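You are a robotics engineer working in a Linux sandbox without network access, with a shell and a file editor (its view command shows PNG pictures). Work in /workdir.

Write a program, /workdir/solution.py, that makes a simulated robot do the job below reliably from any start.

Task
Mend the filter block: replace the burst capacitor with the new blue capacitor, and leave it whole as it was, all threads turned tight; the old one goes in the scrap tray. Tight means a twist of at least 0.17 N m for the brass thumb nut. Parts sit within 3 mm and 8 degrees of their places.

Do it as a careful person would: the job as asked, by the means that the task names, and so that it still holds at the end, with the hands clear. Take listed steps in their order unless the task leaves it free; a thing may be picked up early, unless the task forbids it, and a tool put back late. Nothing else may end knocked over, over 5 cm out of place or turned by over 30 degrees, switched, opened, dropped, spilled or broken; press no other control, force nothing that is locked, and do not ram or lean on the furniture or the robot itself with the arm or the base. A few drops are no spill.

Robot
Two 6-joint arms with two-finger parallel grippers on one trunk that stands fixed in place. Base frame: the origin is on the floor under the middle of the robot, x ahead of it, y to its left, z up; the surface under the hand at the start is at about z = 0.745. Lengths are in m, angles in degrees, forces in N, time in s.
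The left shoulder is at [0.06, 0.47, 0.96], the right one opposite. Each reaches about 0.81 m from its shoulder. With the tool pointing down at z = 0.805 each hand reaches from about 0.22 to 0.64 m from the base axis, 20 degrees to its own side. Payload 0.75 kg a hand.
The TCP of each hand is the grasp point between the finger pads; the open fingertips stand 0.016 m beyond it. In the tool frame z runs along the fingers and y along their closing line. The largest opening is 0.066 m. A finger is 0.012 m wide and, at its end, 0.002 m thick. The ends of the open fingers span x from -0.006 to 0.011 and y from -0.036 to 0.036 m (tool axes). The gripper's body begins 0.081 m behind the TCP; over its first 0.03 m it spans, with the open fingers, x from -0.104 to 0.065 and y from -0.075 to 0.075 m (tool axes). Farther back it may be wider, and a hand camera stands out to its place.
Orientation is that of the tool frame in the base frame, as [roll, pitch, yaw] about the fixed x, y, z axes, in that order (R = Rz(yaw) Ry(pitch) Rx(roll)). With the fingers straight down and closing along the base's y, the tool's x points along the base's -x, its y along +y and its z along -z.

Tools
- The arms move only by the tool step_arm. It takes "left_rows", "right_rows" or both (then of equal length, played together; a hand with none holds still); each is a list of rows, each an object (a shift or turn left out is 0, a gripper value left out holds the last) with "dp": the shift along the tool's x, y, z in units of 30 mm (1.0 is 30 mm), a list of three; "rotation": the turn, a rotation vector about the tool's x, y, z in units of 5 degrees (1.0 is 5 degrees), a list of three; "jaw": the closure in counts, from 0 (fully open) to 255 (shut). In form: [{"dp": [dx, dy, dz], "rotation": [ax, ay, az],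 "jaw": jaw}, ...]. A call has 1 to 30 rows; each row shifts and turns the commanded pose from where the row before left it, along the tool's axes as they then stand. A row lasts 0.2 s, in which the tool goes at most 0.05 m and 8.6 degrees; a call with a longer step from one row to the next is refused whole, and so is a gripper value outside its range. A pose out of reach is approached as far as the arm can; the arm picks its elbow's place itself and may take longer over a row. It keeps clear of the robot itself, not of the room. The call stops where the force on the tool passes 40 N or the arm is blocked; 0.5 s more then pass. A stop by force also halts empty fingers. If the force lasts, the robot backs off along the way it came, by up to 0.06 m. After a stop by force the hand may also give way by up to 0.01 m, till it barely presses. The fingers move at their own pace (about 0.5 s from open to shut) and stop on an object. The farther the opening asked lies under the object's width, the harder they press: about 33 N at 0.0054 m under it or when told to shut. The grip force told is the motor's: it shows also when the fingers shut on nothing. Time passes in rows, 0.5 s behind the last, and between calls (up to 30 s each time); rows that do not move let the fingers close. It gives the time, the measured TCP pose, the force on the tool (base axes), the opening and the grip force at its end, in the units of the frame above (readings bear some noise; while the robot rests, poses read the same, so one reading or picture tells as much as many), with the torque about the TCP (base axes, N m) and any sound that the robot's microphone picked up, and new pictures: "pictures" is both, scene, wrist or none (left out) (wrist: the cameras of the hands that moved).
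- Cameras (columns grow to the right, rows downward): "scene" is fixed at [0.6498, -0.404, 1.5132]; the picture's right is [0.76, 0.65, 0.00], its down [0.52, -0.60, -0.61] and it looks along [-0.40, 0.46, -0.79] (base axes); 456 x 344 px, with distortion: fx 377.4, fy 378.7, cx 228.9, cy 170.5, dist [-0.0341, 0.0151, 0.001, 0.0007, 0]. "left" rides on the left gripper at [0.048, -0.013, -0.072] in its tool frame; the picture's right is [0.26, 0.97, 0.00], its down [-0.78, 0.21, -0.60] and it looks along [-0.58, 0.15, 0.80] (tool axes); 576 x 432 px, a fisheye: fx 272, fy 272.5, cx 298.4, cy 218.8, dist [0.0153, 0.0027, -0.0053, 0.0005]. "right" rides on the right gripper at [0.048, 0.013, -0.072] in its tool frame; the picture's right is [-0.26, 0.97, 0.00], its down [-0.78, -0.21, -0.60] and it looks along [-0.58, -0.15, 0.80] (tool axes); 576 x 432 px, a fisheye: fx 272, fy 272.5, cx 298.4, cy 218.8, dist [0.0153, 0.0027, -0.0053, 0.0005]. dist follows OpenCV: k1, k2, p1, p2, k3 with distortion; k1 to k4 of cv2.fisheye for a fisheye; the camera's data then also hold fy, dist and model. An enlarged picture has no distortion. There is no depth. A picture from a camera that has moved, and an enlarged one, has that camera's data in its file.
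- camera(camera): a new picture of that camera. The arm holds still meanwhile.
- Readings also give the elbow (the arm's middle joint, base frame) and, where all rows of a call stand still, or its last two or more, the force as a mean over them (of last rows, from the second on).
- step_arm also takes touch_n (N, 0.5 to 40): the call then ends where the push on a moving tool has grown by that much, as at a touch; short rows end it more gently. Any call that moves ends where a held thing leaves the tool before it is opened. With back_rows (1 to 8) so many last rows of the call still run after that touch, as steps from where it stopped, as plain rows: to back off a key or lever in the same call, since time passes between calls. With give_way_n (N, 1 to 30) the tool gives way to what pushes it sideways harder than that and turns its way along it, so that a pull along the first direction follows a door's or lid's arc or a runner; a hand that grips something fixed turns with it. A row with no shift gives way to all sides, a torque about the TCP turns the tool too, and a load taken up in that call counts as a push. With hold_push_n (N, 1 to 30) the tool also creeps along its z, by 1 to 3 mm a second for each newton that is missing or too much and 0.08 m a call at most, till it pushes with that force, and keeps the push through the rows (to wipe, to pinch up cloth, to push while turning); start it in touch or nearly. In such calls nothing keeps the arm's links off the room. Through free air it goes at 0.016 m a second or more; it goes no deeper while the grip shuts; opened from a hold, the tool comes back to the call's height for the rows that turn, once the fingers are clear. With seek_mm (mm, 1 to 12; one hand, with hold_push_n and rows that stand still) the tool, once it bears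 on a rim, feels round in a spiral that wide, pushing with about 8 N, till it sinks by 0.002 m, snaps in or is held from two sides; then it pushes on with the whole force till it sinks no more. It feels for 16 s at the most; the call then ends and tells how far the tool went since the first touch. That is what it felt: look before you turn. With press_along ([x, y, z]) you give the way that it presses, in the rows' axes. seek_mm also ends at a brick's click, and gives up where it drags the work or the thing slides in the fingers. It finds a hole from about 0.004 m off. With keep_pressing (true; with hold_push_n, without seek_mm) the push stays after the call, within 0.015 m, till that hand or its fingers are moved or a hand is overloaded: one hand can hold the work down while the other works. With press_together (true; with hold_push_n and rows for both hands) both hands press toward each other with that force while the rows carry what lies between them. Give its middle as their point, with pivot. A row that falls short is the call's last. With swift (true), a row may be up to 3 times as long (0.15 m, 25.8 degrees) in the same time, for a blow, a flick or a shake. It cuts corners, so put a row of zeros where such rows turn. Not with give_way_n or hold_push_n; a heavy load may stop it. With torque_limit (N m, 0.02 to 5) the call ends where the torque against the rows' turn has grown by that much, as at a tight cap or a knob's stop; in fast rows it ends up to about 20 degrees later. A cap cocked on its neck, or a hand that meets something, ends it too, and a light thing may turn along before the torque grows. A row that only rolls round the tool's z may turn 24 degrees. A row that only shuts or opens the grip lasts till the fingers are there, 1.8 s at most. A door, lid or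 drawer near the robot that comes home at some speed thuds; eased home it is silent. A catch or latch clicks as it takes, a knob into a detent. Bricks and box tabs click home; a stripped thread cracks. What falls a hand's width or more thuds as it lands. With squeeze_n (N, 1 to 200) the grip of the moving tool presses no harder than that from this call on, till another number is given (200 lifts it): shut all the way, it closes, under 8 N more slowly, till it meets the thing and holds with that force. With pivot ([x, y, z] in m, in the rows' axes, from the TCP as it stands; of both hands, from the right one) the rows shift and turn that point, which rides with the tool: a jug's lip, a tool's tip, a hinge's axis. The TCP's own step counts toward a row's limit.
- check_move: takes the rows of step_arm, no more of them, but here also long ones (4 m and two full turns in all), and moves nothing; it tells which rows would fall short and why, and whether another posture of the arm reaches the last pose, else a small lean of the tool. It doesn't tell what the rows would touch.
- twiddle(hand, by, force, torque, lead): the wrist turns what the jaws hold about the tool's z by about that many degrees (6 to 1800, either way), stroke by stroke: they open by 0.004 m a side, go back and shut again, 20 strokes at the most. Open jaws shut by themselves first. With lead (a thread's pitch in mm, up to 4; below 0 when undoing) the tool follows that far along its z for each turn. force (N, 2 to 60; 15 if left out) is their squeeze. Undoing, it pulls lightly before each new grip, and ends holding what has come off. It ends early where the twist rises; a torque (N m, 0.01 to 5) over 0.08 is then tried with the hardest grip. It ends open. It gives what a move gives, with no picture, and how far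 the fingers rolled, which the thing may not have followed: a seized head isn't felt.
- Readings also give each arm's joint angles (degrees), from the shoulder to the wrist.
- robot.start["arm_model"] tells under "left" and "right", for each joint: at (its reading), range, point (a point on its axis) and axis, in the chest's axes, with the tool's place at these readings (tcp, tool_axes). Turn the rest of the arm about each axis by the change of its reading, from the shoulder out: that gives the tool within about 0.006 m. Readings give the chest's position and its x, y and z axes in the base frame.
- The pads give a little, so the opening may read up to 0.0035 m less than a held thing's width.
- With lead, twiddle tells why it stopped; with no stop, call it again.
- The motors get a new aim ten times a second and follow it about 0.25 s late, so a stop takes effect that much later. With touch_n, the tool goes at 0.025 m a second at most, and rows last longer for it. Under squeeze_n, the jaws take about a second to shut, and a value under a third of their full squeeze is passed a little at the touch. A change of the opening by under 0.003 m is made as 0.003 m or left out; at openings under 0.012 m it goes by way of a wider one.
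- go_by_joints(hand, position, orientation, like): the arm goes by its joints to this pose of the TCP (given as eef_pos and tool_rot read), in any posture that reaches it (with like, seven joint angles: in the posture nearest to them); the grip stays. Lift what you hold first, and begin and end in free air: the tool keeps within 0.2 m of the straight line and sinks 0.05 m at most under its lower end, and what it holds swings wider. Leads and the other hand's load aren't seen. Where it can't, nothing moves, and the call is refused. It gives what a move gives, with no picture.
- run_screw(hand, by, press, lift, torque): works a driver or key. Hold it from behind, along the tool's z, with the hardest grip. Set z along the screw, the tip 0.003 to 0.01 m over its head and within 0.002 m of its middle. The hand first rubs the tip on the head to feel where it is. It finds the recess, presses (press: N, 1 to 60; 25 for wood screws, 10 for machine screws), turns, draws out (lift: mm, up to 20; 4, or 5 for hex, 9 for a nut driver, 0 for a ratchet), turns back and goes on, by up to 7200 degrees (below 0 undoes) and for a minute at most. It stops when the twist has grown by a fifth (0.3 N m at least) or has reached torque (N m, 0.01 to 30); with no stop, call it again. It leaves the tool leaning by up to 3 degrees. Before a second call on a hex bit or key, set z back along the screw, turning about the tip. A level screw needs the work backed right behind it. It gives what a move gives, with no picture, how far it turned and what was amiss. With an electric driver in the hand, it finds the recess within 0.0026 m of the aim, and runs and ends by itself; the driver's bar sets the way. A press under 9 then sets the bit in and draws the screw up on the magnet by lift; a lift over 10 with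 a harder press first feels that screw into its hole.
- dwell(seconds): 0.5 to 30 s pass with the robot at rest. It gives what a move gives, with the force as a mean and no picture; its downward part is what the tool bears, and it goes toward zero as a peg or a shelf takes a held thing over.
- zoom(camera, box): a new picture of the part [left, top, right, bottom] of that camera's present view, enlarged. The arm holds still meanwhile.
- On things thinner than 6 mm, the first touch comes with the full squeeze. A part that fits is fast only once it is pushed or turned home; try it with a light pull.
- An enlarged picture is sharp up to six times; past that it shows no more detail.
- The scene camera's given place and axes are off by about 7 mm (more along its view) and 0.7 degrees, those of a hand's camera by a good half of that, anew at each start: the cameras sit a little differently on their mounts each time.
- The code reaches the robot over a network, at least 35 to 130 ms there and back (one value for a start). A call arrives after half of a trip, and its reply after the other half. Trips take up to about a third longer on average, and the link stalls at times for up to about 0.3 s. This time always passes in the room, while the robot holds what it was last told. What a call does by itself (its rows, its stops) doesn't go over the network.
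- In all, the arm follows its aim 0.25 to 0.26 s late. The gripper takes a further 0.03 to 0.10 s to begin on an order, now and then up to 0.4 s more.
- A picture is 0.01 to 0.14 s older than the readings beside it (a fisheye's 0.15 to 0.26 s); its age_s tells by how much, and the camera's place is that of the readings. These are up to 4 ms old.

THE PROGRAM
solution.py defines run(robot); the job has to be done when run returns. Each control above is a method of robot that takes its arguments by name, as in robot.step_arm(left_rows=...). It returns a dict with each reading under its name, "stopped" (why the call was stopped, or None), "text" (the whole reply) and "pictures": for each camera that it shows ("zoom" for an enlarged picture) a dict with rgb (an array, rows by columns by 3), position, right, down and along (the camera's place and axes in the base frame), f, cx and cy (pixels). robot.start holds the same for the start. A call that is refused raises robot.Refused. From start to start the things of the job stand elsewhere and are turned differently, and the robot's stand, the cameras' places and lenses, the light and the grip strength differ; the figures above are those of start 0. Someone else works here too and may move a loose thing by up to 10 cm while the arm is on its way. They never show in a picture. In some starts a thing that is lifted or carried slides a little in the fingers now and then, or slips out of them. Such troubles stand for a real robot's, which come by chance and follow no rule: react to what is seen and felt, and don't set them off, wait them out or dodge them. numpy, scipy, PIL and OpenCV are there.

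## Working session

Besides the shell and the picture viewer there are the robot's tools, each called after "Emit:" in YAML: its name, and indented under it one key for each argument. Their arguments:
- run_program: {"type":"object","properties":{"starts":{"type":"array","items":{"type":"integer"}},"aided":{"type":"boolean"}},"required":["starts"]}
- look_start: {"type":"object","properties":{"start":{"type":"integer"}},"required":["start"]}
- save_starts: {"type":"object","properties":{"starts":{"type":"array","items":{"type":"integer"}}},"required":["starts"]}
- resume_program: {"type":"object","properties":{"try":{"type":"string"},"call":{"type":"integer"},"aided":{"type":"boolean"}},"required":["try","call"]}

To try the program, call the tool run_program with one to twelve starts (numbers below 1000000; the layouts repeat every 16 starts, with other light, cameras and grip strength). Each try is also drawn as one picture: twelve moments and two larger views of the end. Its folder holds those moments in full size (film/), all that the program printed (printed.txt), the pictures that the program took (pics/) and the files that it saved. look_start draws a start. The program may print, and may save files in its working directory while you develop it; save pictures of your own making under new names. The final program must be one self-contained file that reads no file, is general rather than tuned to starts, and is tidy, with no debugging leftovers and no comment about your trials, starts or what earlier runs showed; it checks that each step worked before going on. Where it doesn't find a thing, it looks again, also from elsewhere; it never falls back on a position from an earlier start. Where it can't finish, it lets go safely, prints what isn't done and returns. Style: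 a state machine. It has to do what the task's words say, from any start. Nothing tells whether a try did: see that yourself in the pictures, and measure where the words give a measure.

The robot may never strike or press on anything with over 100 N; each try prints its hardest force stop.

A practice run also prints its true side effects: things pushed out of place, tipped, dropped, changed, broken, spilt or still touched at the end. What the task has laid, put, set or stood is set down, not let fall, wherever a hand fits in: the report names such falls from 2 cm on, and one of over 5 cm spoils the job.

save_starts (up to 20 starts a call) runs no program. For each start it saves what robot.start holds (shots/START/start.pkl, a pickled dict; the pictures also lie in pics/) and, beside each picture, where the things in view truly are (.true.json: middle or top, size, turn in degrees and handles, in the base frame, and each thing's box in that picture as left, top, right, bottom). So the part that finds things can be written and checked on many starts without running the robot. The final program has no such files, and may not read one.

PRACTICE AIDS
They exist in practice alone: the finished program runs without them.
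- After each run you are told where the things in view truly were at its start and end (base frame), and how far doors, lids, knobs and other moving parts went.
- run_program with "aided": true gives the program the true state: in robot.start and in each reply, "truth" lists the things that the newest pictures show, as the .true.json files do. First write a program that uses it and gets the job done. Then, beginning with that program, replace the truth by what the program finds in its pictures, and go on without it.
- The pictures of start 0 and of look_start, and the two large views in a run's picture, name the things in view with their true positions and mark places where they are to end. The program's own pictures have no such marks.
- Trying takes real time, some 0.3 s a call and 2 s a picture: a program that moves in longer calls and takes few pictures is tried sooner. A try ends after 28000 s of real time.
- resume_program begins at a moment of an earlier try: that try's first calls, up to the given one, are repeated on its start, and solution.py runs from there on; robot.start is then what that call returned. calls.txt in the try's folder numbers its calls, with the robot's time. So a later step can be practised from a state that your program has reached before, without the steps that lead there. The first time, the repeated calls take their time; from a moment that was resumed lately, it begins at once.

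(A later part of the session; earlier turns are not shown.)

Emit:
run_program:
  starts: [94,95,96,97,98,99,100,101,102,103,104,105]
  aided: true

```text
start 94: the program ran to its end; ended at 746 s after 398 calls; force stops 0; side effects: none; picture: runs/050_start94/film.png
truly, at the start (base frame, m): grey filter cover middle [0.425, 0.03, 0.8], turned -90.0 degrees; blue capacitor middle [0.404, 0.181, 0.768], turned -11.0 degrees; brass thumb nut middle [0.425, 0.094, 0.823], turned -90.0 degrees; brass thumb nut middle [0.425, -0.034, 0.823], turned -90.0 degrees; scrap tray top [0.448, -0.195, 0.761], turned -90.0 degrees; scrap tray middle [0.448, -0.195, 0.769], turned -90.0 degrees; filter block middle [0.453, 0.03, 0.793], turned -90.0 degrees; filter board middle [0.438, 0.03, 0.761], turned -90.0 degrees; speaker plug middle [0.578, -0.17, 0.752], turned -177.0 degrees; dummy load middle [0.657, -0.09, 0.781], turned -90.0 degrees
truly, at the end (base frame, m): grey filter cover middle [0.425, 0.028, 0.8], turned -90.0 degrees; brass thumb nut middle [0.424, 0.093, 0.823], turned 128.0 degrees; brass thumb nut middle [0.424, -0.035, 0.823], turned 155.0 degrees; burst capacitor middle [0.467, -0.213, 0.772], turned 119.0 degrees; scrap tray top [0.448, -0.196, 0.761], turned -90.0 degrees; scrap tray middle [0.448, -0.196, 0.769], turned -90.0 degrees; spare power valve middle [0.63, 0.42, 0.817], turned -90.0 degrees; spare rectifier valve middle [0.63, 0.36, 0.815], turned -90.0 degrees; glass fuse middle [0.587, 0.26, 0.779], turned -90.0 degrees; blackened fuse middle [0.587, 0.215, 0.779], turned -90.0 degrees; valve rack middle [0.615, 0.3, 0.756], turned -90.0 degrees; spare preamp valve middle [0.635, 0.245, 0.798], turned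 -90.0 degrees; speaker lead middle [0.624, -0.315, 0.748]; speaker plug middle [0.578, -0.17, 0.752], turned -177.0 degrees; filter block middle [0.452, 0.029, 0.793], turned -90.0 degrees; filter board middle [0.438, 0.029, 0.761], turned -90.0 degrees
truly, parts that move: test button slides from 0 (shut) to 2 (open) mm: -0 at the start, -0 to -0 on the way, -0 at the end; valve type knob turns from -50 (shut) to 100 (open) degrees: -0 at the start, -0 to -0 on the way, -0 at the end; bench outlet switch turns from -12 (shut) to 12 (open) degrees: -12 at the start, -12 to -12 on the way, -12 at the end

start 95: the program ran to its end; ended at 691 s after 371 calls; force stops 0; side effects: none; picture: runs/050_start95/film.png
truly, at the start (base frame, m): grey filter cover middle [0.325, 0.03, 0.8], turned -90.0 degrees; blue capacitor middle [0.399, 0.248, 0.768], turned -138.0 degrees; brass thumb nut middle [0.325, 0.094, 0.823], turned -90.0 degrees; brass thumb nut middle [0.325, -0.034, 0.823], turned -90.0 degrees; scrap tray top [0.348, -0.195, 0.761], turned -90.0 degrees; filter block middle [0.353, 0.03, 0.793], turned -90.0 degrees; filter board middle [0.338, 0.03, 0.761], turned -90.0 degrees; blackened fuse middle [0.487, 0.215, 0.779], turned -90.0 degrees; glass fuse middle [0.487, 0.26, 0.779], turned -90.0 degrees; spare preamp valve middle [0.535, 0.245, 0.798], turned -90.0 degrees; scrap tray middle [0.348, -0.195, 0.769], turned -90.0 degrees; valve rack middle [0.515, 0.3, 0.756], turned -90.0 degrees; spare rectifier valve middle [0.53, 0.36, 0.815], turned -90.0 degrees; speaker plug middle [0.478, -0.17, 0.752], turned -177.0 degrees; spare power valve middle [0.53, 0.42, 0.817], turned -90.0 degrees; test button middle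 [0.667, 0.205, 0.822], slid to -0.0 (shut 0.0, open 0.002)
truly, at the end (base frame, m): grey filter cover middle [0.324, 0.03, 0.8], turned -90.0 degrees; brass thumb nut middle [0.324, 0.093, 0.823], turned 129.0 degrees; brass thumb nut middle [0.324, -0.035, 0.823], turned 159.0 degrees; burst capacitor middle [0.366, -0.203, 0.772], turned -60.0 degrees; scrap tray top [0.348, -0.195, 0.761], turned -90.0 degrees; scrap tray middle [0.348, -0.195, 0.769], turned -90.0 degrees; spare rectifier valve middle [0.53, 0.36, 0.815], turned -90.0 degrees; glass fuse middle [0.487, 0.26, 0.779], turned -90.0 degrees; valve rack middle [0.515, 0.3, 0.756], turned -90.0 degrees; blackened fuse middle [0.487, 0.215, 0.779], turned -90.0 degrees; spare preamp valve middle [0.535, 0.245, 0.798], turned -90.0 degrees; speaker lead middle [0.524, -0.315, 0.748]; speaker plug middle [0.478, -0.17, 0.752], turned -177.0 degrees; amplifier cord middle [0.611, -0.328, 0.768]; filter block middle [0.352, 0.029, 0.793], turned -90.0 degrees; filter board middle [0.338, 0.03, 0.761], turned -90.0 degrees
truly, parts that move: test button slides from 0 (shut) to 2 (open) mm: -0 at the start, -0 to -0 on the way, -0 at the end; valve tester switch turns from -12 (shut) to 12 (open) degrees: -12 at the start, -12 to -12 on the way, -12 at the end; bench outlet switch turns from -12 (shut) to 12 (open) degrees: -12 at the start, -12 to -12 on the way, -12 at the end; valve type knob turns from -50 (shut) to 100 (open) degrees: -0 at the start, -0 to -0 on the way, -0 at the end

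start 96: the program ran to its end; ended at 693 s after 379 calls; force stops 0; side effects: none; picture: runs/050_start96/film.png
truly, at the start (base frame, m): grey filter cover middle [0.375, 0.03, 0.8], turned -90.0 degrees; blue capacitor middle [0.472, 0.245, 0.768], turned 171.0 degrees; brass thumb nut middle [0.375, 0.094, 0.823], turned -90.0 degrees; brass thumb nut middle [0.375, -0.034, 0.823], turned -90.0 degrees; scrap tray top [0.398, -0.195, 0.761], turned -90.0 degrees; scrap tray middle [0.398, -0.195, 0.769], turned -90.0 degrees; filter block middle [0.403, 0.03, 0.793], turned -90.0 degrees; filter board middle [0.388, 0.03, 0.761], turned -90.0 degrees; spare preamp valve middle [0.585, 0.245, 0.798], turned -90.0 degrees; speaker plug middle [0.528, -0.17, 0.752], turned -177.0 degrees; spare rectifier valve middle [0.58, 0.36, 0.815], turned -90.0 degrees; valve rack middle [0.565, 0.3, 0.756], turned -90.0 degrees; dummy load middle [0.607, -0.09, 0.781], turned -90.0 degrees; spare power valve middle [0.58, 0.42, 0.817], turned -90.0 degrees; test button middle [0.717, 0.205, 0.822], slid to -0.0 (shut 0.0, open 0.002); speaker lead middle [0.574, -0.315, 0.748]
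truly, at the end (base frame, m): grey filter cover middle [0.375, 0.028, 0.8], turned -90.0 degrees; brass thumb nut middle [0.374, 0.093, 0.823], turned 127.0 degrees; brass thumb nut middle [0.374, -0.035, 0.823], turned 145.0 degrees; burst capacitor middle [0.419, -0.207, 0.772], turned -60.0 degrees; scrap tray top [0.398, -0.195, 0.761], turned -90.0 degrees; scrap tray middle [0.398, -0.195, 0.769], turned -90.0 degrees; spare rectifier valve middle [0.58, 0.36, 0.815], turned -90.0 degrees; spare power valve middle [0.58, 0.42, 0.817], turned -90.0 degrees; valve rack middle [0.565, 0.3, 0.756], turned -90.0 degrees; spare preamp valve middle [0.585, 0.245, 0.798], turned -90.0 degrees; speaker lead middle [0.574, -0.315, 0.748]; speaker plug middle [0.528, -0.17, 0.752], turned -177.0 degrees; glass beaker middle [0.63, 0.505, 0.8], turned -90.0 degrees; filter block middle [0.402, 0.029, 0.793], turned -90.0 degrees; filter board middle [0.388, 0.03, 0.761], turned -90.0 degrees; amplifier cord middle [0.661, -0.328, 0.768]
truly, parts that move: test button slides from 0 (shut) to 2 (open) mm: -0 at the start, -0 to -0 on the way, -0 at the end; valve type knob turns from -50 (shut) to 100 (open) degrees: -0 at the start, -0 to -0 on the way, -0 at the end; bench outlet switch turns from -12 (shut) to 12 (open) degrees: -12 at the start, -12 to -12 on the way, -12 at the end; valve tester switch turns from -12 (shut) to 12 (open) degrees: -12 at the start, -12 to -12 on the way, -12 at the end

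start 97: the program ran to its end; ended at 690 s after 391 calls; force stops 0; side effects: none; picture: runs/050_start97/film.png
truly, at the start (base frame, m): grey filter cover middle [0.475, 0.13, 0.8], turned -90.0 degrees; blue capacitor middle [0.514, 0.366, 0.768], turned -54.0 degrees; brass thumb nut middle [0.475, 0.194, 0.823], turned -90.0 degrees; brass thumb nut middle [0.475, 0.066, 0.823], turned -90.0 degrees; scrap tray top [0.498, -0.095, 0.761], turned -90.0 degrees; scrap tray middle [0.498, -0.095, 0.769], turned -90.0 degrees; filter block middle [0.503, 0.13, 0.793], turned -90.0 degrees; filter board middle [0.488, 0.13, 0.761], turned -90.0 degrees; speaker plug middle [0.628, -0.07, 0.752], turned -177.0 degrees; spare preamp valve middle [0.685, 0.345, 0.798], turned -90.0 degrees; spare rectifier valve middle [0.68, 0.46, 0.815], turned -90.0 degrees; valve rack middle [0.665, 0.4, 0.756], turned -90.0 degrees; spare power valve middle [0.68, 0.52, 0.817], turned -90.0 degrees; dummy load middle [0.708, 0.01, 0.781], turned -90.0 degrees; speaker lead middle [0.674, -0.215, 0.748]
truly, at the end (base frame, m): grey filter cover middle [0.473, 0.131, 0.8], turned -90.0 degrees; brass thumb nut middle [0.474, 0.195, 0.823], turned 154.0 degrees; brass thumb nut middle [0.474, 0.067, 0.823], turned 157.0 degrees; burst capacitor middle [0.476, -0.078, 0.772], turned -149.0 degrees; scrap tray top [0.498, -0.095, 0.761], turned -90.0 degrees; filter block middle [0.502, 0.131, 0.793], turned -90.0 degrees; filter board middle [0.488, 0.13, 0.761], turned -90.0 degrees; blackened fuse middle [0.637, 0.315, 0.779], turned -90.0 degrees; scrap tray middle [0.498, -0.095, 0.769], turned -90.0 degrees; spare rectifier valve middle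 [0.68, 0.46, 0.815], turned -90.0 degrees; valve rack middle [0.665, 0.4, 0.756], turned -90.0 degrees; spare preamp valve middle [0.685, 0.345, 0.798], turned -90.0 degrees; spare power valve middle [0.68, 0.52, 0.817], turned -90.0 degrees
truly, parts that move: test button slides from 0 (shut) to 2 (open) mm: -0 at the start, -0 to -0 on the way, -0 at the end; valve type knob turns from -50 (shut) to 100 (open) degrees: -0 at the start, -0 to -0 on the way, -0 at the end; bench outlet switch turns from -12 (shut) to 12 (open) degrees: -12 at the start, -12 to -12 on the way, -12 at the end; valve tester switch turns from -12 (shut) to 12 (open) degrees: -12 at the start, -12 to -12 on the way, -12 at the end

start 98: the program ran to its end; ended at 742 s after 389 calls; force stops 0; side effects: none; picture: runs/050_start98/film.png
truly, at the start (base frame, m): grey filter cover middle [0.375, 0.03, 0.8], turned -90.0 degrees; blue capacitor middle [0.387, 0.226, 0.768], turned -55.0 degrees; brass thumb nut middle [0.375, 0.094, 0.823], turned -90.0 degrees; brass thumb nut middle [0.375, -0.034, 0.823], turned -90.0 degrees; scrap tray top [0.398, -0.195, 0.761], turned -90.0 degrees; filter block middle [0.403, 0.03, 0.793], turned -90.0 degrees; scrap tray middle [0.398, -0.195, 0.769], turned -90.0 degrees; filter board middle [0.388, 0.03, 0.761], turned -90.0 degrees; speaker plug middle [0.528, -0.17, 0.752], turned -177.0 degrees; dummy load middle [0.608, -0.09, 0.781], turned -90.0 degrees; speaker lead middle [0.574, -0.315, 0.748]; amplifier plug middle [0.705, 0.022, 0.793], turned -90.0 degrees; spare preamp valve middle [0.585, 0.245, 0.798], turned -90.0 degrees
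truly, at the end (base frame, m): grey filter cover middle [0.374, 0.029, 0.8], turned -90.0 degrees; brass thumb nut middle [0.374, 0.093, 0.823], turned 127.0 degrees; brass thumb nut middle [0.374, -0.035, 0.823], turned 155.0 degrees; burst capacitor middle [0.418, -0.21, 0.772], turned -60.0 degrees; scrap tray top [0.398, -0.195, 0.761], turned -90.0 degrees; scrap tray middle [0.398, -0.195, 0.769], turned -90.0 degrees; spare power valve middle [0.58, 0.42, 0.817], turned -90.0 degrees; spare rectifier valve middle [0.58, 0.36, 0.815], turned -90.0 degrees; valve rack middle [0.565, 0.3, 0.756], turned -90.0 degrees; blackened fuse middle [0.537, 0.215, 0.779], turned -90.0 degrees; speaker lead middle [0.574, -0.315, 0.748]; spare preamp valve middle [0.585, 0.245, 0.798], turned -90.0 degrees; speaker plug middle [0.528, -0.17, 0.752], turned -177.0 degrees; amplifier cord middle [0.661, -0.328, 0.768]; filter block middle [0.402, 0.029, 0.793], turned -90.0 degrees; filter board middle [0.388, 0.03, 0.761], turned -90.0 degrees
truly, parts that move: test button slides from 0 (shut) to 2 (open) mm: -0 at the start, -0 to -0 on the way, -0 at the end; valve type knob turns from -50 (shut) to 100 (open) degrees: -0 at the start, -0 to -0 on the way, -0 at the end; bench outlet switch turns from -12 (shut) to 12 (open) degrees: -12 at the start, -12 to -12 on the way, -12 at the end; valve tester switch turns from -12 (shut) to 12 (open) degrees: -12 at the start, -12 to -12 on the way, -12 at the end; rectifier retainer turns from 0 (shut) to 14 (open) degrees: -0 at the start, -0 to -0 on the way, -0 at the end

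start 99: the program ran to its end; ended at 679 s after 359 calls; force stops 0; side effects: none; picture: runs/050_start99/film.png
truly, at the start (base frame, m): grey filter cover middle [0.425, 0.08, 0.8], turned -90.0 degrees; blue capacitor middle [0.344, 0.152, 0.768], turned -86.0 degrees; brass thumb nut middle [0.425, 0.144, 0.823], turned -90.0 degrees; brass thumb nut middle [0.425, 0.016, 0.823], turned -90.0 degrees; scrap tray top [0.448, -0.145, 0.761], turned -90.0 degrees; scrap tray middle [0.448, -0.145, 0.769], turned -90.0 degrees; filter block middle [0.453, 0.08, 0.793], turned -90.0 degrees; filter board middle [0.438, 0.08, 0.761], turned -90.0 degrees; speaker plug middle [0.578, -0.12, 0.752], turned -177.0 degrees; dummy load middle [0.657, -0.04, 0.781], turned -90.0 degrees; speaker lead middle [0.624, -0.265, 0.748]; spare preamp valve middle [0.635, 0.295, 0.798], turned -90.0 degrees
truly, at the end (base frame, m): grey filter cover middle [0.424, 0.081, 0.8], turned -90.0 degrees; brass thumb nut middle [0.424, 0.145, 0.823], turned 157.0 degrees; brass thumb nut middle [0.424, 0.017, 0.823], turned 127.0 degrees; burst capacitor middle [0.425, -0.136, 0.772], turned -149.0 degrees; scrap tray top [0.448, -0.145, 0.761], turned -90.0 degrees; scrap tray middle [0.448, -0.145, 0.769], turned -90.0 degrees; blackened fuse middle [0.587, 0.265, 0.779], turned -90.0 degrees; spare rectifier valve middle [0.63, 0.41, 0.815], turned -90.0 degrees; spare power valve middle [0.63, 0.47, 0.817], turned -90.0 degrees; valve rack middle [0.615, 0.35, 0.756], turned -90.0 degrees; spare preamp valve middle [0.635, 0.295, 0.798], turned -90.0 degrees; filter block middle [0.452, 0.081, 0.793], turned -90.0 degrees; filter board middle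 [0.438, 0.08, 0.761], turned -90.0 degrees; speaker lead middle [0.624, -0.265, 0.748]; rectifier retainer middle [0.673, -0.588, 0.857], turned to -0.0 degrees (shut 0.0, open 14.0); speaker plug middle [0.578, -0.12, 0.752], turned -177.0 degrees
truly, parts that move: test button slides from 0 (shut) to 2 (open) mm: -0 at the start, -0 to -0 on the way, -0 at the end; valve type knob turns from -50 (shut) to 100 (open) degrees: -0 at the start, -0 to -0 on the way, -0 at the end; bench outlet switch turns from -12 (shut) to 12 (open) degrees: -12 at the start, -12 to -12 on the way, -12 at the end; rectifier retainer turns from 0 (shut) to 14 (open) degrees: -0 at the start, -0 to -0 on the way, -0 at the end

start 100: the program ran to its end; ended at 775 s after 429 calls; force stops 0; side effects: none; picture: runs/050_start100/film.png
truly, at the start (base frame, m): grey filter cover middle [0.425, -0.02, 0.8], turned -90.0 degrees; blue capacitor middle [0.411, 0.216, 0.768], turned 60.0 degrees; brass thumb nut middle [0.425, 0.044, 0.823], turned -90.0 degrees; brass thumb nut middle [0.425, -0.084, 0.823], turned -90.0 degrees; scrap tray top [0.448, -0.245, 0.761], turned -90.0 degrees; scrap tray middle [0.448, -0.245, 0.769], turned -90.0 degrees; filter block middle [0.453, -0.02, 0.793], turned -90.0 degrees; filter board middle [0.438, -0.02, 0.761], turned -90.0 degrees; spare preamp valve middle [0.635, 0.195, 0.798], turned -90.0 degrees; speaker plug middle [0.578, -0.22, 0.752], turned -177.0 degrees; spare rectifier valve middle [0.63, 0.31, 0.815], turned -90.0 degrees; valve rack middle [0.615, 0.25, 0.756], turned -90.0 degrees; dummy load middle [0.657, -0.14, 0.781], turned -90.0 degrees; spare power valve middle [0.63, 0.37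, 0.817], turned -90.0 degrees
truly, at the end (base frame, m): grey filter cover middle [0.425, -0.02, 0.8], turned -90.0 degrees; brass thumb nut middle [0.424, 0.043, 0.823], turned 127.0 degrees; brass thumb nut middle [0.424, -0.085, 0.823], turned -161.0 degrees; burst capacitor middle [0.465, -0.231, 0.772], turned -61.0 degrees; scrap tray top [0.448, -0.245, 0.761], turned -90.0 degrees; scrap tray middle [0.448, -0.245, 0.769], turned -90.0 degrees; spare power valve middle [0.63, 0.37, 0.817], turned -90.0 degrees; spare rectifier valve middle [0.63, 0.31, 0.815], turned -90.0 degrees; glass fuse middle [0.587, 0.21, 0.779], turned -90.0 degrees; speaker plug middle [0.578, -0.22, 0.752], turned -177.0 degrees; speaker lead middle [0.624, -0.365, 0.748]; valve rack middle [0.615, 0.25, 0.756], turned -90.0 degrees; blackened fuse middle [0.587, 0.165, 0.779], turned -90.0 degrees; glass beaker middle [0.68, 0.455, 0.8], turned -90.0 degrees; spare preamp valve middle [0.635, 0.195, 0.798], turned -90.0 degrees; filter block middle [0.452, -0.021, 0.793], turned -90.0 degrees
truly, parts that move: test button slides from 0 (shut) to 2 (open) mm: -0 at the start, -0 to -0 on the way, -0 at the end; valve type knob turns from -50 (shut) to 100 (open) degrees: -0 at the start, -0 to -0 on the way, -0 at the end; bench outlet switch turns from -12 (shut) to 12 (open) degrees: -12 at the start, -12 to -12 on the way, -12 at the end

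start 101: the program ran to its end; ended at 714 s after 384 calls; force stops 0; side effects: none; picture: runs/050_start101/film.png
truly, at the start (base frame, m): grey filter cover middle [0.375, 0.13, 0.8], turned -90.0 degrees; blue capacitor middle [0.34, 0.267, 0.768], turned 44.0 degrees; brass thumb nut middle [0.375, 0.194, 0.823], turned -90.0 degrees; brass thumb nut middle [0.375, 0.066, 0.823], turned -90.0 degrees; scrap tray top [0.398, -0.095, 0.761], turned -90.0 degrees; scrap tray middle [0.398, -0.095, 0.769], turned -90.0 degrees; filter block middle [0.403, 0.13, 0.793], turned -90.0 degrees; filter board middle [0.388, 0.13, 0.761], turned -90.0 degrees; speaker plug middle [0.528, -0.07, 0.752], turned -177.0 degrees; dummy load middle [0.608, 0.01, 0.781], turned -90.0 degrees; spare preamp valve middle [0.585, 0.345, 0.798], turned -90.0 degrees; speaker lead middle [0.574, -0.215, 0.748]; spare rectifier valve middle [0.58, 0.46, 0.815], turned -90.0 degrees; valve rack middle [0.565, 0.4, 0.756], turned -90.0 degrees; spare power valve middle [0.58, 0.52, 0.817], turned -90.0 degrees; amplifier plug middle [0.705, 0.122, 0.793], turned -90.0 degrees
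truly, at the end (base frame, m): grey filter cover middle [0.374, 0.129, 0.8], turned -90.0 degrees; brass thumb nut middle [0.374, 0.194, 0.823], turned 119.0 degrees; brass thumb nut middle [0.374, 0.066, 0.823], turned 84.0 degrees; burst capacitor middle [0.371, -0.082, 0.772], turned -150.0 degrees; scrap tray top [0.398, -0.095, 0.761], turned -90.0 degrees; glass fuse middle [0.537, 0.36, 0.779], turned -90.0 degrees; blackened fuse middle [0.537, 0.315, 0.779], turned -90.0 degrees; filter block middle [0.402, 0.13, 0.793], turned -90.0 degrees; spare preamp valve middle [0.585, 0.345, 0.798], turned -90.0 degrees; filter board middle [0.388, 0.13, 0.761], turned -90.0 degrees; valve rack middle [0.565, 0.4, 0.756], turned -90.0 degrees; scrap tray middle [0.398, -0.095, 0.769], turned -90.0 degrees; rectifier retainer middle [0.623, -0.538, 0.857], turned to -0.0 degrees (shut 0.0, open 14.0); speaker lead middle [0.574, -0.215, 0.748]; rectifier valve middle [0.637, -0.547, 0.833], turned -91.0 degrees; left power valve retainer middle [0.622, -0.604, 0.857], turned to -0.0 degrees (shut 0.0, open 14.0)
truly, parts that move: test button slides from 0 (shut) to 2 (open) mm: -0 at the start, -0 to -0 on the way, -0 at the end; valve type knob turns from -50 (shut) to 100 (open) degrees: -0 at the start, -0 to -0 on the way, -0 at the end; bench outlet switch turns from -12 (shut) to 12 (open) degrees: -12 at the start, -12 to -12 on the way, -12 at the end; rectifier retainer turns from 0 (shut) to 14 (open) degrees: -0 at the start, -0 to -0 on the way, -0 at the end; left power valve retainer turns from 0 (shut) to 14 (open) degrees: -0 at the start, -0 to -0 on the way, -0 at the end

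start 102: the program ran to its end; ended at 692 s after 367 calls; force stops 0; side effects: none; picture: runs/050_start102/film.png
truly, at the start (base frame, m): grey filter cover middle [0.425, 0.03, 0.8], turned -90.0 degrees; blue capacitor middle [0.35, 0.137, 0.768], turned -171.0 degrees; brass thumb nut middle [0.425, 0.094, 0.823], turned -90.0 degrees; brass thumb nut middle [0.425, -0.034, 0.823], turned -90.0 degrees; scrap tray top [0.448, -0.195, 0.761], turned -90.0 degrees; scrap tray middle [0.448, -0.195, 0.769], turned -90.0 degrees; filter block middle [0.453, 0.03, 0.793], turned -90.0 degrees; filter board middle [0.438, 0.03, 0.761], turned -90.0 degrees; spare preamp valve middle [0.635, 0.245, 0.798], turned -90.0 degrees; speaker plug middle [0.578, -0.17, 0.752], turned -177.0 degrees; spare rectifier valve middle [0.63, 0.36, 0.815], turned -90.0 degrees; valve rack middle [0.615, 0.3, 0.756], turned -90.0 degrees; spare power valve middle [0.63, 0.42, 0.817], turned -90.0 degrees; dummy load middle [0.657, -0.09, 0.781], turned -90.0 degrees; speaker lead middle [0.624, -0.315, 0.748]
truly, at the end (base frame, m): grey filter cover middle [0.424, 0.028, 0.8], turned -90.0 degrees; brass thumb nut middle [0.424, 0.093, 0.823], turned 128.0 degrees; brass thumb nut middle [0.424, -0.035, 0.823], turned 160.0 degrees; burst capacitor middle [0.466, -0.21, 0.772], turned 120.0 degrees; scrap tray top [0.448, -0.195, 0.761], turned -90.0 degrees; scrap tray middle [0.448, -0.195, 0.769], turned -90.0 degrees; spare power valve middle [0.63, 0.42, 0.817], turned -90.0 degrees; spare rectifier valve middle [0.63, 0.36, 0.815], turned -90.0 degrees; glass fuse middle [0.587, 0.26, 0.779], turned -90.0 degrees; blackened fuse middle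 [0.587, 0.215, 0.779], turned -90.0 degrees; valve rack middle [0.615, 0.3, 0.756], turned -90.0 degrees; speaker lead middle [0.624, -0.315, 0.748]; speaker plug middle [0.578, -0.17, 0.752], turned -177.0 degrees; spare preamp valve middle [0.635, 0.245, 0.798], turned -90.0 degrees; glass beaker middle [0.68, 0.505, 0.8], turned -90.0 degrees
truly, parts that move: test button slides from 0 (shut) to 2 (open) mm: -0 at the start, -0 to -0 on the way, -0 at the end; bench outlet switch turns from -12 (shut) to 12 (open) degrees: -12 at the start, -12 to -12 on the way, -12 at the end; valve type knob turns from -50 (shut) to 100 (open) degrees: -0 at the start, -0 to -0 on the way, -0 at the end

start 103: the program ran to its end; ended at 711 s after 389 calls; force stops 0; side effects: none; picture: runs/050_start103/film.png
truly, at the start (base frame, m): grey filter cover middle [0.375, -0.02, 0.8], turned -90.0 degrees; blue capacitor middle [0.356, 0.11, 0.768], turned 76.0 degrees; brass thumb nut middle [0.375, 0.044, 0.823], turned -90.0 degrees; brass thumb nut middle [0.375, -0.084, 0.823], turned -90.0 degrees; scrap tray top [0.398, -0.245, 0.761], turned -90.0 degrees; filter block middle [0.403, -0.02, 0.793], turned -90.0 degrees; filter board middle [0.388, -0.02, 0.761], turned -90.0 degrees; blackened fuse middle [0.537, 0.165, 0.779], turned -90.0 degrees; glass fuse middle [0.537, 0.21, 0.779], turned -90.0 degrees; spare preamp valve middle [0.585, 0.195, 0.798], turned -90.0 degrees; valve rack middle [0.565, 0.25, 0.756], turned -90.0 degrees; spare rectifier valve middle [0.58, 0.31, 0.815], turned -90.0 degrees; scrap tray middle [0.398, -0.245, 0.769], turned -90.0 degrees; test button middle [0.717, 0.155, 0.822], slid to -0.0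 (shut 0.0, open 0.002); dummy load middle [0.608, -0.14, 0.781], turned -90.0 degrees; bench outlet switch middle [0.709, 0.05, 0.784], turned to -12.0 degrees (shut -12.0, open 12.0)
truly, at the end (base frame, m): grey filter cover middle [0.375, -0.02, 0.8], turned -90.0 degrees; brass thumb nut middle [0.374, 0.043, 0.823], turned 129.0 degrees; brass thumb nut middle [0.374, -0.085, 0.823], turned 159.0 degrees; burst capacitor middle [0.418, -0.258, 0.772], turned -60.0 degrees; scrap tray top [0.398, -0.245, 0.761], turned -90.0 degrees; scrap tray middle [0.398, -0.245, 0.769], turned -90.0 degrees; glass fuse middle [0.537, 0.21, 0.779], turned -90.0 degrees; speaker plug middle [0.528, -0.22, 0.752], turned -177.0 degrees; speaker lead middle [0.574, -0.365, 0.748]; valve rack middle [0.565, 0.25, 0.756], turned -90.0 degrees; blackened fuse middle [0.537, 0.165, 0.779], turned -90.0 degrees; spare preamp valve middle [0.585, 0.195, 0.798], turned -90.0 degrees; paint brush middle [0.57, 0.64, 0.753], turned -82.0 degrees; amplifier cord middle [0.661, -0.378, 0.768]; filter block middle [0.402, -0.021, 0.793], turned -90.0 degrees; filter board middle [0.388, -0.02, 0.761], turned -90.0 degrees
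truly, parts that move: test button slides from 0 (shut) to 2 (open) mm: -0 at the start, -0 to -0 on the way, -0 at the end; bench outlet switch turns from -12 (shut) to 12 (open) degrees: -12 at the start, -12 to -12 on the way, -12 at the end

start 104: the program ran to its end; ended at 729 s after 383 calls; force stops 0; side effects: none; picture: runs/050_start104/film.png
truly, at the start (base frame, m): grey filter cover middle [0.375, 0.03, 0.8], turned -90.0 degrees; blue capacitor middle [0.293, 0.071, 0.768], turned -38.0 degrees; brass thumb nut middle [0.375, 0.094, 0.823], turned -90.0 degrees; brass thumb nut middle [0.375, -0.034, 0.823], turned -90.0 degrees; scrap tray top [0.398, -0.195, 0.761], turned -90.0 degrees; filter block middle [0.403, 0.03, 0.793], turned -90.0 degrees; spare preamp valve middle [0.585, 0.245, 0.798], turned -90.0 degrees; filter board middle [0.388, 0.03, 0.761], turned -90.0 degrees; scrap tray middle [0.398, -0.195, 0.769], turned -90.0 degrees; spare rectifier valve middle [0.58, 0.36, 0.815], turned -90.0 degrees; valve rack middle [0.565, 0.3, 0.756], turned -90.0 degrees; spare power valve middle [0.58, 0.42, 0.817], turned -90.0 degrees; test button middle [0.717, 0.205, 0.822], slid to -0.0 (shut 0.0, open 0.002); speaker plug middle [0.528, -0.17, 0.752], turned -177.0 degrees; valve type knob middle [0.711, 0.32, 0.829], turned to -0.0 degrees (shut -50.0, open 100.0); dummy load middle [0.608, -0.09, 0.781], turned -90.0 degrees
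truly, at the end (base frame, m): grey filter cover middle [0.374, 0.03, 0.8], turned -91.0 degrees; brass thumb nut middle [0.374, 0.093, 0.823], turned 129.0 degrees; brass thumb nut middle [0.374, -0.035, 0.823], turned 155.0 degrees; burst capacitor middle [0.417, -0.206, 0.772], turned -60.0 degrees; scrap tray top [0.398, -0.195, 0.761], turned -90.0 degrees; scrap tray middle [0.398, -0.195, 0.769], turned -90.0 degrees; spare rectifier valve middle [0.58, 0.36, 0.815], turned -90.0 degrees; valve rack middle [0.565, 0.3, 0.756], turned -90.0 degrees; blackened fuse middle [0.537, 0.215, 0.779], turned -90.0 degrees; speaker lead middle [0.574, -0.315, 0.748]; spare preamp valve middle [0.585, 0.245, 0.798], turned -90.0 degrees; speaker plug middle [0.528, -0.17, 0.752], turned -177.0 degrees; filter block middle [0.402, 0.029, 0.793], turned -90.0 degrees; amplifier cord middle [0.661, -0.328, 0.768]; filter board middle [0.388, 0.03, 0.761], turned -90.0 degrees
truly, parts that move: test button slides from 0 (shut) to 2 (open) mm: -0 at the start, -0 to -0 on the way, -0 at the end; valve type knob turns from -50 (shut) to 100 (open) degrees: -0 at the start, -0 to -0 on the way, -0 at the end; bench outlet switch turns from -12 (shut) to 12 (open) degrees: -12 at the start, -12 to -12 on the way, -12 at the end

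start 105: the program ran to its end; ended at 635 s after 361 calls; force stops 0; side effects: none; picture: runs/050_start105/film.png
truly, at the start (base frame, m): grey filter cover middle [0.425, 0.18, 0.8], turned -90.0 degrees; blue capacitor middle [0.344, 0.121, 0.768], turned -176.0 degrees; brass thumb nut middle [0.425, 0.244, 0.823], turned -90.0 degrees; brass thumb nut middle [0.425, 0.116, 0.823], turned -90.0 degrees; scrap tray top [0.448, -0.045, 0.761], turned -90.0 degrees; scrap tray middle [0.448, -0.045, 0.769], turned -90.0 degrees; filter block middle [0.453, 0.18, 0.793], turned -90.0 degrees; filter board middle [0.438, 0.18, 0.761], turned -90.0 degrees; speaker plug middle [0.578, -0.02, 0.752], turned -177.0 degrees; spare preamp valve middle [0.635, 0.395, 0.798], turned -90.0 degrees; spare rectifier valve middle [0.63, 0.51, 0.815], turned -90.0 degrees; valve rack middle [0.615, 0.45, 0.756], turned -90.0 degrees; speaker lead middle [0.624, -0.165, 0.748]; dummy load middle [0.658, 0.06, 0.781], turned -90.0 degrees; amplifier cord middle [0.711, -0.178, 0.768]; test button middle [0.767, 0.355, 0.822], slid to -0.0 (shut 0.0, open 0.002)
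truly, at the end (base frame, m): grey filter cover middle [0.424, 0.18, 0.8], turned -90.0 degrees; brass thumb nut middle [0.424, 0.245, 0.823], turned 154.0 degrees; brass thumb nut middle [0.424, 0.117, 0.823], turned 125.0 degrees; burst capacitor middle [0.422, -0.028, 0.772], turned -150.0 degrees; scrap tray top [0.448, -0.045, 0.761], turned -90.0 degrees; filter block middle [0.452, 0.181, 0.793], turned -90.0 degrees; filter board middle [0.438, 0.18, 0.761], turned -90.0 degrees; valve rack middle [0.615, 0.45, 0.756], turned -90.0 degrees; spare power valve middle [0.63, 0.57, 0.817], turned -90.0 degrees; rectifier retainer middle [0.673, -0.487, 0.857], turned to -0.0 degrees (shut 0.0, open 14.0); scrap tray middle [0.448, -0.045, 0.769], turned -90.0 degrees; fuse cap middle [0.644, -0.6, 0.896], turned -91.0 degrees; left power valve retainer middle [0.672, -0.554, 0.857], turned to -0.0 degrees (shut 0.0, open 14.0); rectifier valve middle [0.687, -0.497, 0.833], turned -91.0 degrees
truly, parts that move: test button slides from 0 (shut) to 2 (open) mm: -0 at the start, -0 to -0 on the way, -0 at the end; valve type knob turns from -50 (shut) to 100 (open) degrees: -0 at the start, -0 to -0 on the way, -0 at the end; bench outlet switch turns from -12 (shut) to 12 (open) degrees: -12 at the start, -12 to -12 on the way, -12 at the end; rectifier retainer turns from 0 (shut) to 14 (open) degrees: -0 at the start, -0 to -0 on the way, -0 at the end; left power valve retainer turns from 0 (shut) to 14 (open) degrees: -0 at the start, -0 to -0 on the way, -0 at the end
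```

```bash
cd /workdir; python3 dev/sum.py 050 | grep -v '^ *$'
```

```text
050_start94 t=746 real 1858 cpu 43 gr0 un8 pa50 un59 pa104 pa114 i135 so138 ct163 sn166 sc196 sn237 tn272 sn317 tn345 f395
   seek@228(12s) seek@268(18s)
050_start95 t=691 real 1627 cpu 39 gr0 un8 pa51 un60 pa103 pa112 i133 so136 ct158 sn161 sc190 sn223 tn251 sn295 tn319 f367
   seek@214(10s) seek@247(11s)
050_start96 t=693 real 1766 cpu 46 gr0 un9 pa49 un58 pa101 pa110 i134 so137 ct158 sn161 sc199 sn227 tn248 sn294 tn331 f376
   seek@192(9s) seek@327(19s)
050_start97 t=690 real 1644 cpu 39 gr0 un9 pa54 un63 pa111 pa121 i147 so150 ct171 sn175 sc200 sn232 tn259 sn306 tn335 f388
   seek@255(18s)
050_start98 t=742 real 1731 cpu 54 gr0 un9 pa50 un59 pa100 pa108 i130 so133 ct163 sn166 sc216 sn244 tn265 sn312 tn335 f386
   F23@151:lift
050_start99 t=679 real 1626 cpu 42 gr0 un8 pa47 un56 pa98 pa107 i127 so130 ct152 sn156 sc182 sn212 tn237 sn280 tn303 f356
   seek@233(9s)
050_start100 t=775 real 1891 cpu 44 gr0 un8 pa58 un66 pa109 pa118 i144 so147 ct170 sn173 sc206 sn264 tn292 sn343 tn378 f426
   seek@245(18s) lost:nut
050_start101 t=714 real 1711 cpu 43 gr0 un8 pa49 un58 pa98 pa107 i130 so133 ct157 sn161 sc194 sn223 tn266 sn312 tn337 f381
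   seek@187(8s) seek@251(17s)
050_start102 t=692 real 1760 cpu 41 gr0 un8 pa53 un62 pa106 pa115 i137 so140 ct161 sn164 sc190 sn222 tn250 sn293 tn316 f364
   seek@246(8s)
050_start103 t=712 real 1664 cpu 43 gr0 un8 pa47 un55 pa95 pa104 i127 so130 ct153 sn156 sc192 sn231 tn263 sn311 tn337 f387
   seek@222(8s) seek@259(8s)
050_start104 t=728 real 1738 cpu 48 gr0 un9 pa50 un59 pa101 pa110 i133 so136 ct161 sn164 sc195 sn228 tn264 sn307 tn331 f379
   F22@149:lift seek@219(19s) seek@260(8s)
050_start105 t=635 real 1519 cpu 40 gr0 un11 pa54 un63 pa104 pa113 i132 so135 ct159 sn163 sc194 sn221 tn244 sn292 tn314 f358
```

```bash
cd /workdir; wc -l src/*.py
```

```text
  126 src/10_geometry.py
  308 src/20_pictures.py
  254 src/30_parts.py
  299 src/40_arm.py
  397 src/50_bench.py
  354 src/60_job.py
 1738 total
```

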